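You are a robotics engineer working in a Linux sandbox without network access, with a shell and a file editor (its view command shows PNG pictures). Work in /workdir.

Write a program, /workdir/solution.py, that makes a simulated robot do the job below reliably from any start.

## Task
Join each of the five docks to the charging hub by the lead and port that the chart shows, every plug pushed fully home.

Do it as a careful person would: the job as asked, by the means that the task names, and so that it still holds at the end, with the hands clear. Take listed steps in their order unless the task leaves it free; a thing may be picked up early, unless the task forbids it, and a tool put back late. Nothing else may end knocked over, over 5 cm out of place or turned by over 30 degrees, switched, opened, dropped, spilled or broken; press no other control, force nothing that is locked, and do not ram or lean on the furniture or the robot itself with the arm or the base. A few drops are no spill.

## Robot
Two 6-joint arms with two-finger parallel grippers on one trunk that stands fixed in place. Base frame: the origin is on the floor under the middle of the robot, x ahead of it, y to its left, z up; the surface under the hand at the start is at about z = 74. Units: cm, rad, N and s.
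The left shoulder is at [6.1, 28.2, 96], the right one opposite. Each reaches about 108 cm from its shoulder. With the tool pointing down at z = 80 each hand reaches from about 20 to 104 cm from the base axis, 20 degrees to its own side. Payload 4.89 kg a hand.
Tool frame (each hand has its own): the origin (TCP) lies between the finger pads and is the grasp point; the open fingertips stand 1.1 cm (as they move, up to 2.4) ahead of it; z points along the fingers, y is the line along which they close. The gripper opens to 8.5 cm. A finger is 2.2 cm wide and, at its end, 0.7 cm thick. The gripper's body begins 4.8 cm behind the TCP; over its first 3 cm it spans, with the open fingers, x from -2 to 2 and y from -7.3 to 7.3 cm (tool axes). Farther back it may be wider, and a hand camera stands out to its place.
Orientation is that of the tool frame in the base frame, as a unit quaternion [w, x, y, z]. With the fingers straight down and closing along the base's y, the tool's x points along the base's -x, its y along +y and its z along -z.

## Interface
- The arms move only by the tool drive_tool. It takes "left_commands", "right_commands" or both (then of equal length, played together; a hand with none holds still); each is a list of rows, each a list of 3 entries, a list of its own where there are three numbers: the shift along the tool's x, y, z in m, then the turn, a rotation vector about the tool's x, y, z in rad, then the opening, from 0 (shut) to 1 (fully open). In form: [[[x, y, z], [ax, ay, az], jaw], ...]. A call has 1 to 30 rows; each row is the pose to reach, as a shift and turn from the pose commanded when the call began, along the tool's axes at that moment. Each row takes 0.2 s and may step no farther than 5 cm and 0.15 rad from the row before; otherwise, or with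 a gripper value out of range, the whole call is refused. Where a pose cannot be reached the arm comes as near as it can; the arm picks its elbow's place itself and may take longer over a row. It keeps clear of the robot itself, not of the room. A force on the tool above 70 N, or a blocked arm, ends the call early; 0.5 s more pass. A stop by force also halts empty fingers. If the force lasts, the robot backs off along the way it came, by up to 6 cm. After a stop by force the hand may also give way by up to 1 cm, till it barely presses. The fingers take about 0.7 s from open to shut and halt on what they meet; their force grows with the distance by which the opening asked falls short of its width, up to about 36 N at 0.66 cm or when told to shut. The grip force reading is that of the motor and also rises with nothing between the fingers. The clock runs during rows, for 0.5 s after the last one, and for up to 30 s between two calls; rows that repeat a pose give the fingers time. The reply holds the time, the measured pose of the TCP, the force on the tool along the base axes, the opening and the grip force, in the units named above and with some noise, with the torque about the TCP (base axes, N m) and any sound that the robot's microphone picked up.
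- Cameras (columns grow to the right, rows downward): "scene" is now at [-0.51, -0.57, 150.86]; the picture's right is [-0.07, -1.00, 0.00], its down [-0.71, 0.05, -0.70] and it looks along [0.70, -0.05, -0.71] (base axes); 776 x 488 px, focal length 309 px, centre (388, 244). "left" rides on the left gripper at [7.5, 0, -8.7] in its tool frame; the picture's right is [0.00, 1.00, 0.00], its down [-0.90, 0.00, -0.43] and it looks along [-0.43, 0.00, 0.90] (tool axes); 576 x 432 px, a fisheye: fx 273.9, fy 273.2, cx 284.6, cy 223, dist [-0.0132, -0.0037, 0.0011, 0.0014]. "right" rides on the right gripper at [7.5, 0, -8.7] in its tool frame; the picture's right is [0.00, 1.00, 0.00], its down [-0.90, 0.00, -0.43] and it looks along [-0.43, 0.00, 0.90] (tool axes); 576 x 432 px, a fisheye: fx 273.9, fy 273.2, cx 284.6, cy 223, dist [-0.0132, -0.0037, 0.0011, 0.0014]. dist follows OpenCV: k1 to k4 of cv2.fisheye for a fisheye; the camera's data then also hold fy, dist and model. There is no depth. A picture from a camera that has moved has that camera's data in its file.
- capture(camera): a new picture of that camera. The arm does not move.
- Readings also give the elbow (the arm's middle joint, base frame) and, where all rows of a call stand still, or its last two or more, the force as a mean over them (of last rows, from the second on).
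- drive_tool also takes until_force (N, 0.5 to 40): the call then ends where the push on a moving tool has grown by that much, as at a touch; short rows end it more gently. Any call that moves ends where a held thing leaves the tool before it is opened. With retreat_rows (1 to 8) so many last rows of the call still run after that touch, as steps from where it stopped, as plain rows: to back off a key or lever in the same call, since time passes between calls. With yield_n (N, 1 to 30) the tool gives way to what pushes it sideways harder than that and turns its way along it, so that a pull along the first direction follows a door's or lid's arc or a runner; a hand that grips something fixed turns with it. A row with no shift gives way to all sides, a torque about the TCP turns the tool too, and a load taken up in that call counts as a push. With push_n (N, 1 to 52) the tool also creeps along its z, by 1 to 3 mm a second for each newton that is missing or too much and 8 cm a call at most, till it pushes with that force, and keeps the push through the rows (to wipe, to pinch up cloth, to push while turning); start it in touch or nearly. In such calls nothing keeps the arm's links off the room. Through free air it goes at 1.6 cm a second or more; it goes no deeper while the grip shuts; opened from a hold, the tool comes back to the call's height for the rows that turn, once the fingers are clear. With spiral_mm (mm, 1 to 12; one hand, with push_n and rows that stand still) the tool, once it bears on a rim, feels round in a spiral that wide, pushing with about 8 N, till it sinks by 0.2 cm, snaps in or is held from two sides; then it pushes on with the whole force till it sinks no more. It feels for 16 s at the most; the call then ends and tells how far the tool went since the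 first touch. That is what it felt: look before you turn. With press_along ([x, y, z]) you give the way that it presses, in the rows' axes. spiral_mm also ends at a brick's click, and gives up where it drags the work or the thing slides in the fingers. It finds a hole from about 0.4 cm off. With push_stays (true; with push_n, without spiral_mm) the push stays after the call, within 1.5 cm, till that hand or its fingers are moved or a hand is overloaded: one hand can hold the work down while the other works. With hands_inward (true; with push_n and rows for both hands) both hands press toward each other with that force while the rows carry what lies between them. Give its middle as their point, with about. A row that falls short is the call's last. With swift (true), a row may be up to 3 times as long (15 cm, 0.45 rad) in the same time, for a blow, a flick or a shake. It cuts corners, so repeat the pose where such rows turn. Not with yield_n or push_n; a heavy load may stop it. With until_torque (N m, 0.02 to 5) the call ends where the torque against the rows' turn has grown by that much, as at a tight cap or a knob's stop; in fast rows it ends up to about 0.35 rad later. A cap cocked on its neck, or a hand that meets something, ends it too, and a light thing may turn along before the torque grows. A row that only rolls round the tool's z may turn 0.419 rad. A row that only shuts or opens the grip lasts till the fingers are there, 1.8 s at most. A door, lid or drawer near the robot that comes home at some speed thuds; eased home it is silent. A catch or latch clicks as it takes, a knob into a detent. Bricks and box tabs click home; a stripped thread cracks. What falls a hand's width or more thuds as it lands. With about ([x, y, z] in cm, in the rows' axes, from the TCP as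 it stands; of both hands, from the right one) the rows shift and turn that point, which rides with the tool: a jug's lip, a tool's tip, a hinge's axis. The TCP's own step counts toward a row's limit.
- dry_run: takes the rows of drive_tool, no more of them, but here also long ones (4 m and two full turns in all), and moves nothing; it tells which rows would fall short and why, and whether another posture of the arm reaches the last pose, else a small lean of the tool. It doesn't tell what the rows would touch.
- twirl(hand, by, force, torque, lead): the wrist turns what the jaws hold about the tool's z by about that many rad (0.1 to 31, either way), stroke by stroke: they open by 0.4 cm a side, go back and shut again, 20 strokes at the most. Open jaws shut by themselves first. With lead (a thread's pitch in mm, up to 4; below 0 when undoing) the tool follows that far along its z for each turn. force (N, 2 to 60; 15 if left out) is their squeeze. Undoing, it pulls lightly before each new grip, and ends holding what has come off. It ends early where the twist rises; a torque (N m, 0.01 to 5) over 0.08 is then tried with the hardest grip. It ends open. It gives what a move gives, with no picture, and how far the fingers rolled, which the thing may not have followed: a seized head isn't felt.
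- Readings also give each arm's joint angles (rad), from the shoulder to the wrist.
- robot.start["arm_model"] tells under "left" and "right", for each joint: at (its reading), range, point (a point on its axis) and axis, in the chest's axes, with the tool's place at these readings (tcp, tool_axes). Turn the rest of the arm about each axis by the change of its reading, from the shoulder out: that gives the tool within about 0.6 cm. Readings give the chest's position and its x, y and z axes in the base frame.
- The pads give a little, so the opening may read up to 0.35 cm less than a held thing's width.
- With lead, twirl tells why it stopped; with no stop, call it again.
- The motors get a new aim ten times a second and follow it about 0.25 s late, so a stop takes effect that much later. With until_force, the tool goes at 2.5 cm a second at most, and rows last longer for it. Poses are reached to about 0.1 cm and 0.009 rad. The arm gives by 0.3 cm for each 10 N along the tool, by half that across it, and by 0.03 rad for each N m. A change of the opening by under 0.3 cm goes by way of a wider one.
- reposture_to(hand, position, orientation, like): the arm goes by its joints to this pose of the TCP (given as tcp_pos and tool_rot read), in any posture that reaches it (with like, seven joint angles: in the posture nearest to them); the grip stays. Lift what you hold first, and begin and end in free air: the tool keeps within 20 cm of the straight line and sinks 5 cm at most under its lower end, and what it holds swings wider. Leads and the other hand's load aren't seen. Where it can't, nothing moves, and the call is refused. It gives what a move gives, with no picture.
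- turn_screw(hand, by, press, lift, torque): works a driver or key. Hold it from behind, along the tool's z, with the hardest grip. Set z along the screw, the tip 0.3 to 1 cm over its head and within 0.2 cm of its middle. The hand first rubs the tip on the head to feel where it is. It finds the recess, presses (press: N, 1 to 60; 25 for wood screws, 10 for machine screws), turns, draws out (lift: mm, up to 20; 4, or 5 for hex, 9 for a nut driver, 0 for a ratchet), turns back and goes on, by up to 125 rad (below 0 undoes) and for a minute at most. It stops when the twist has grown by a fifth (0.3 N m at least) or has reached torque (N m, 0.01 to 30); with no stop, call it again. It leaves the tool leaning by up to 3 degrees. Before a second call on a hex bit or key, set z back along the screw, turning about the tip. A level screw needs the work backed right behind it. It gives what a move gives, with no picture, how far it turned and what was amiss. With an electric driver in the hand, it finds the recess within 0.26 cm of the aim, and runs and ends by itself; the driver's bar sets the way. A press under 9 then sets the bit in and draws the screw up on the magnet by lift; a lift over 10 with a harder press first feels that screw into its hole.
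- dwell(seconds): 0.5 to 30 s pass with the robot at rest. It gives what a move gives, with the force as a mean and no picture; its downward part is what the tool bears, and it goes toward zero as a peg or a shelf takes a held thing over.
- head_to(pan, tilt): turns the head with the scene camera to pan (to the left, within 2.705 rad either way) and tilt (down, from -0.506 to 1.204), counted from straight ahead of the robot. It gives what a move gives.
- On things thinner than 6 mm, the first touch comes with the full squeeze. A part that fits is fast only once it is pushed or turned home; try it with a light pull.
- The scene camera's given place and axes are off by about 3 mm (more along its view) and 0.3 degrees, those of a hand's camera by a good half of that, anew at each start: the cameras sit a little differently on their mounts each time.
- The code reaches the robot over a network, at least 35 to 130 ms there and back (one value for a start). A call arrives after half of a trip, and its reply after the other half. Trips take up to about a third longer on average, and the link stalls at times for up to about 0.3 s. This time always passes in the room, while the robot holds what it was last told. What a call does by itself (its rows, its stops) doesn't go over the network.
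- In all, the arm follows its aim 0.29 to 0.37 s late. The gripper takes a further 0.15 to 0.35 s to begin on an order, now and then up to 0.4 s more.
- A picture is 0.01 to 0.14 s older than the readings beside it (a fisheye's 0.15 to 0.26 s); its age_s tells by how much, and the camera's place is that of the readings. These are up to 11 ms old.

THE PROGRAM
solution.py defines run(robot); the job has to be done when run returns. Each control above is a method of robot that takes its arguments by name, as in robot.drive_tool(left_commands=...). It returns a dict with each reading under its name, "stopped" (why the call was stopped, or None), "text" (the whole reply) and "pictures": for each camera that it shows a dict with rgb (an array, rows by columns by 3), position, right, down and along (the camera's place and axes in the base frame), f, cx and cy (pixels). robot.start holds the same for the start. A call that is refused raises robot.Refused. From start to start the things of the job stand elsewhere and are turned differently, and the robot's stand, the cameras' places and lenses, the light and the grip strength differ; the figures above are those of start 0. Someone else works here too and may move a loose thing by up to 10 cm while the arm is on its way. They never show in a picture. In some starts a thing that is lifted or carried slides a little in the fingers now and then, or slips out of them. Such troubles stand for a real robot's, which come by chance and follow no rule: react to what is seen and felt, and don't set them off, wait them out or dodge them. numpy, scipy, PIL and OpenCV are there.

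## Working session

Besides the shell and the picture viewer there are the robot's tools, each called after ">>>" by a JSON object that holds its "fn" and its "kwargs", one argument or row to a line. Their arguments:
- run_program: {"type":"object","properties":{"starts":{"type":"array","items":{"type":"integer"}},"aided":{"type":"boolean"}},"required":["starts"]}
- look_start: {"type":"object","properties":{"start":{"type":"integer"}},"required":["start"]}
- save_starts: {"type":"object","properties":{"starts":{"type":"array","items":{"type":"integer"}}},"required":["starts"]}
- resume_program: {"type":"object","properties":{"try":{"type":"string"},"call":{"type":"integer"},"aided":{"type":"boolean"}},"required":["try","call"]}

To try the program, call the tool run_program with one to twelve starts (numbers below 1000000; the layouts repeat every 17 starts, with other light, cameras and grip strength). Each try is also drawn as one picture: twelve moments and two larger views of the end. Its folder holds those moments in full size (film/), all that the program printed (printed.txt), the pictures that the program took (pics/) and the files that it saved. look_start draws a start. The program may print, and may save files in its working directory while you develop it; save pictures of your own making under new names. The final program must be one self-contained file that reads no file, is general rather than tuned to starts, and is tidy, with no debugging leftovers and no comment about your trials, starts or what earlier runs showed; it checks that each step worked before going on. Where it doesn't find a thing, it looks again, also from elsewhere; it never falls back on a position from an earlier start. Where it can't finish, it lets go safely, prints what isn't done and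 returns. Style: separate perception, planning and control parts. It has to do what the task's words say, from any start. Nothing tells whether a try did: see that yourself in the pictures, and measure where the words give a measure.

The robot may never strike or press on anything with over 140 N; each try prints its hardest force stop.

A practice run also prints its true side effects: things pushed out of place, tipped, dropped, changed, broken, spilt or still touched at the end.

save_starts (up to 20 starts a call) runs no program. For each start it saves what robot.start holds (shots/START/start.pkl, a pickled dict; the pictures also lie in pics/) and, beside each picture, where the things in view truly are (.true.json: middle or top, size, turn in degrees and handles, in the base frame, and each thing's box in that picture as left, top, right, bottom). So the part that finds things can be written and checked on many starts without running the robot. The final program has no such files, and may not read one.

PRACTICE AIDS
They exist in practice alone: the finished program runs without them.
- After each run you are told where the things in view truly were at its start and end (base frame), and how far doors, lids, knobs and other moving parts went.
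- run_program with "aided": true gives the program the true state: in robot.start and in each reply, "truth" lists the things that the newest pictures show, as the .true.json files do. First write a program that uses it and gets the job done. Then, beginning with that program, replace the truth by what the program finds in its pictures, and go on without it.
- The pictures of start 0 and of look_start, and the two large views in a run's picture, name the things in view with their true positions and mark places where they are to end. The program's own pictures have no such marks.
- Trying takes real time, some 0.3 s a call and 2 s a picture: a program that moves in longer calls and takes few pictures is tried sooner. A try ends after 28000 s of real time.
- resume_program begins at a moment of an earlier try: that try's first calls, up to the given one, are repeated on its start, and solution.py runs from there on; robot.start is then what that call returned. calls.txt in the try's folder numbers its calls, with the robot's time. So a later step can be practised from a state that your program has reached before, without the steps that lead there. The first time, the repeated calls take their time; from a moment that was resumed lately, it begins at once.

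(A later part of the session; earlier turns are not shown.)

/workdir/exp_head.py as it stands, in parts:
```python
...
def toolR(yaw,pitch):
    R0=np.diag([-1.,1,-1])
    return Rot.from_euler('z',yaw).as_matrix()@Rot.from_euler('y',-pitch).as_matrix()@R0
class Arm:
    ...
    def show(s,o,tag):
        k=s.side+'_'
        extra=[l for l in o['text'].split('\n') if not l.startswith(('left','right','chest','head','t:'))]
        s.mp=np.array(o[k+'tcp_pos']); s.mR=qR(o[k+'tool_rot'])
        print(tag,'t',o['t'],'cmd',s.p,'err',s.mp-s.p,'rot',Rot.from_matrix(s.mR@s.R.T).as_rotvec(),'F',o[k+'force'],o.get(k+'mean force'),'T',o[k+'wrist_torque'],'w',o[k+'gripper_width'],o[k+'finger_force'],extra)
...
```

View /workdir/v/a.png

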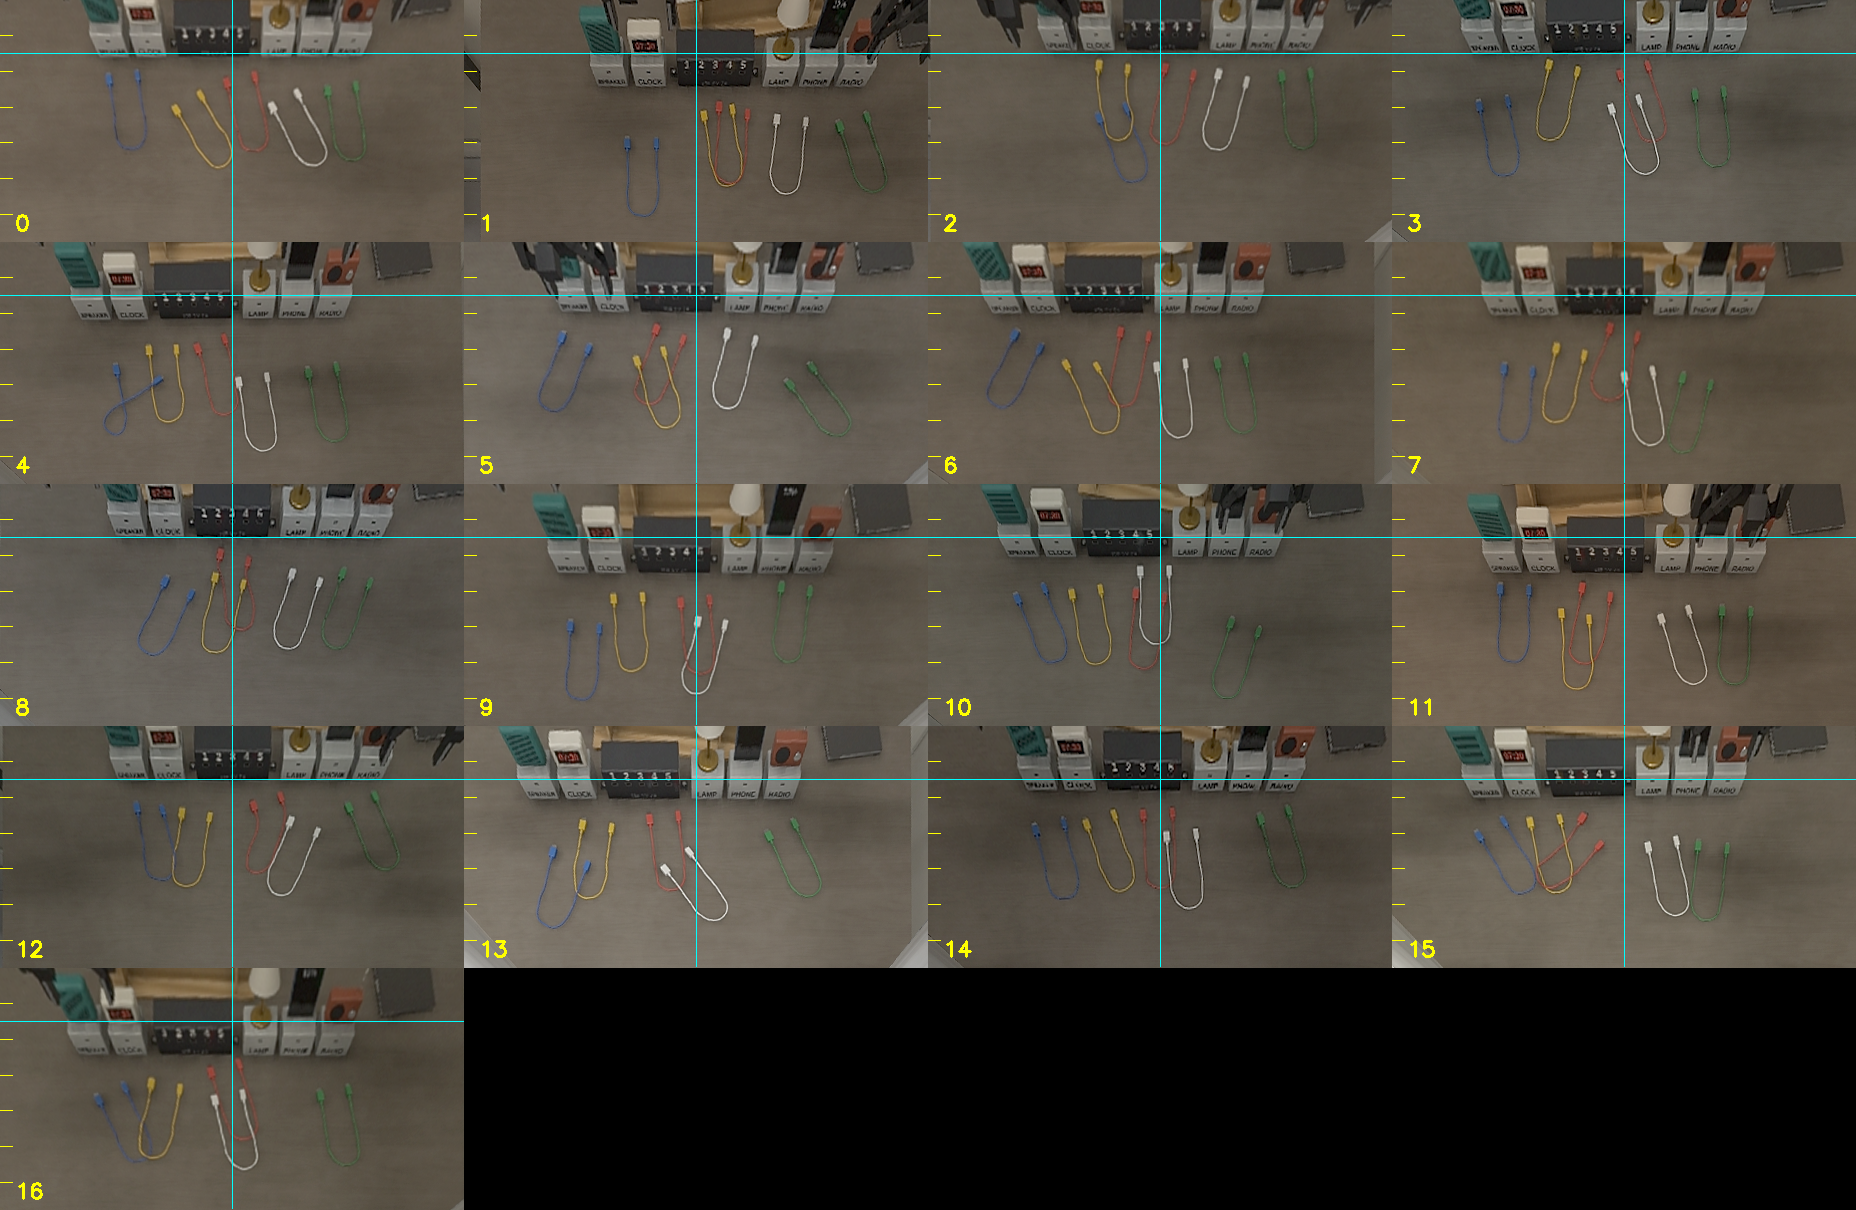

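```bash
cd /workdir; cat exp_head.py > solution.py; cat >> solution.py <<'E'
def rows(s,p,R,n):
    d=s.R.T@(np.array(p)-s.p); rv=Rot.from_matrix(s.R.T@R).as_rotvec()
    s.p=np.array(p,float);s.R=R
    r=[[list(d*k/n/100),list(rv*k/n),s.jaw] for k in range(1,n+1)]
    return r+[r[-1]]*2
def both(robot,L,R,pl,Rl,pr,Rr):
    n=1
    for s,p,Q in ((L,pl,Rl),(R,pr,Rr)):
        n=max(n,int(np.ceil(np.linalg.norm(np.array(p)-s.p)/4.5)),int(np.ceil(Rot.from_matrix(s.R.T@Q).magnitude()/0.14)))
    o=robot.drive_tool(left_commands=rows(L,pl,Rl,n),right_commands=rows(R,pr,Rr,n))
    L.show(o,'L');R.show(o,'R')
def run(robot):
    L=Arm(robot,'left');R=Arm(robot,'right')
    log=[]
    def cap(c,tag):
        o=robot.capture(camera=c); o['tag']=tag; log.append(o)
    both(robot,L,R,[58,24,100],toolR(0,.15),[58,-22,100],toolR(0,.15))
    cap('left','survey');cap('right','survey')
    both(robot,L,R,[58,22,92],toolR(0,.75),[58,-18,92],toolR(0,.75))
    cap('left','over');cap('right','over')
    both(robot,L,R,[72,6,106],toolR(0,.85),[45,-42,100],toolR(0,.15))
    cap('left','chart')
    both(robot,L,R,[45,44,100],toolR(0,.15),[45,-42,100],toolR(0,.15))
    cap('scene','park')
    pickle.dump(log,open('log.pkl','wb'))
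    for side,a in (('left',L),('right',R)):
        sg=1 if side=='left' else -1
        for p,yaw in (([82,-sg*10,80],0),([82,-sg*20,80],0),([82,-sg*30,80],0),([82,sg*48,80],0),([78,sg*40,77],1.5),([78,sg*40,77],-1.5),([78,0,77],1.5),([78,0,77],-1.5),([72,sg*30,77],2.8),([72,sg*30,77],-2.8),([72,0,77],2.8),([72,0,77],-2.8)):
            if robot.start['head pan, tilt'][0]!=-0.07: break
            d=a.R.T@(np.array(p)-a.p); rv=Rot.from_matrix(a.R.T@toolR(yaw,.3)).as_rotvec()
            o=robot.dry_run(**{side+'_commands':[[list(d/100),list(rv),1.]]})
            print(side,p,yaw,o['text'][:400],[k for k in o if k not in ('text','stopped')])
E
```

```text
(no output)
```

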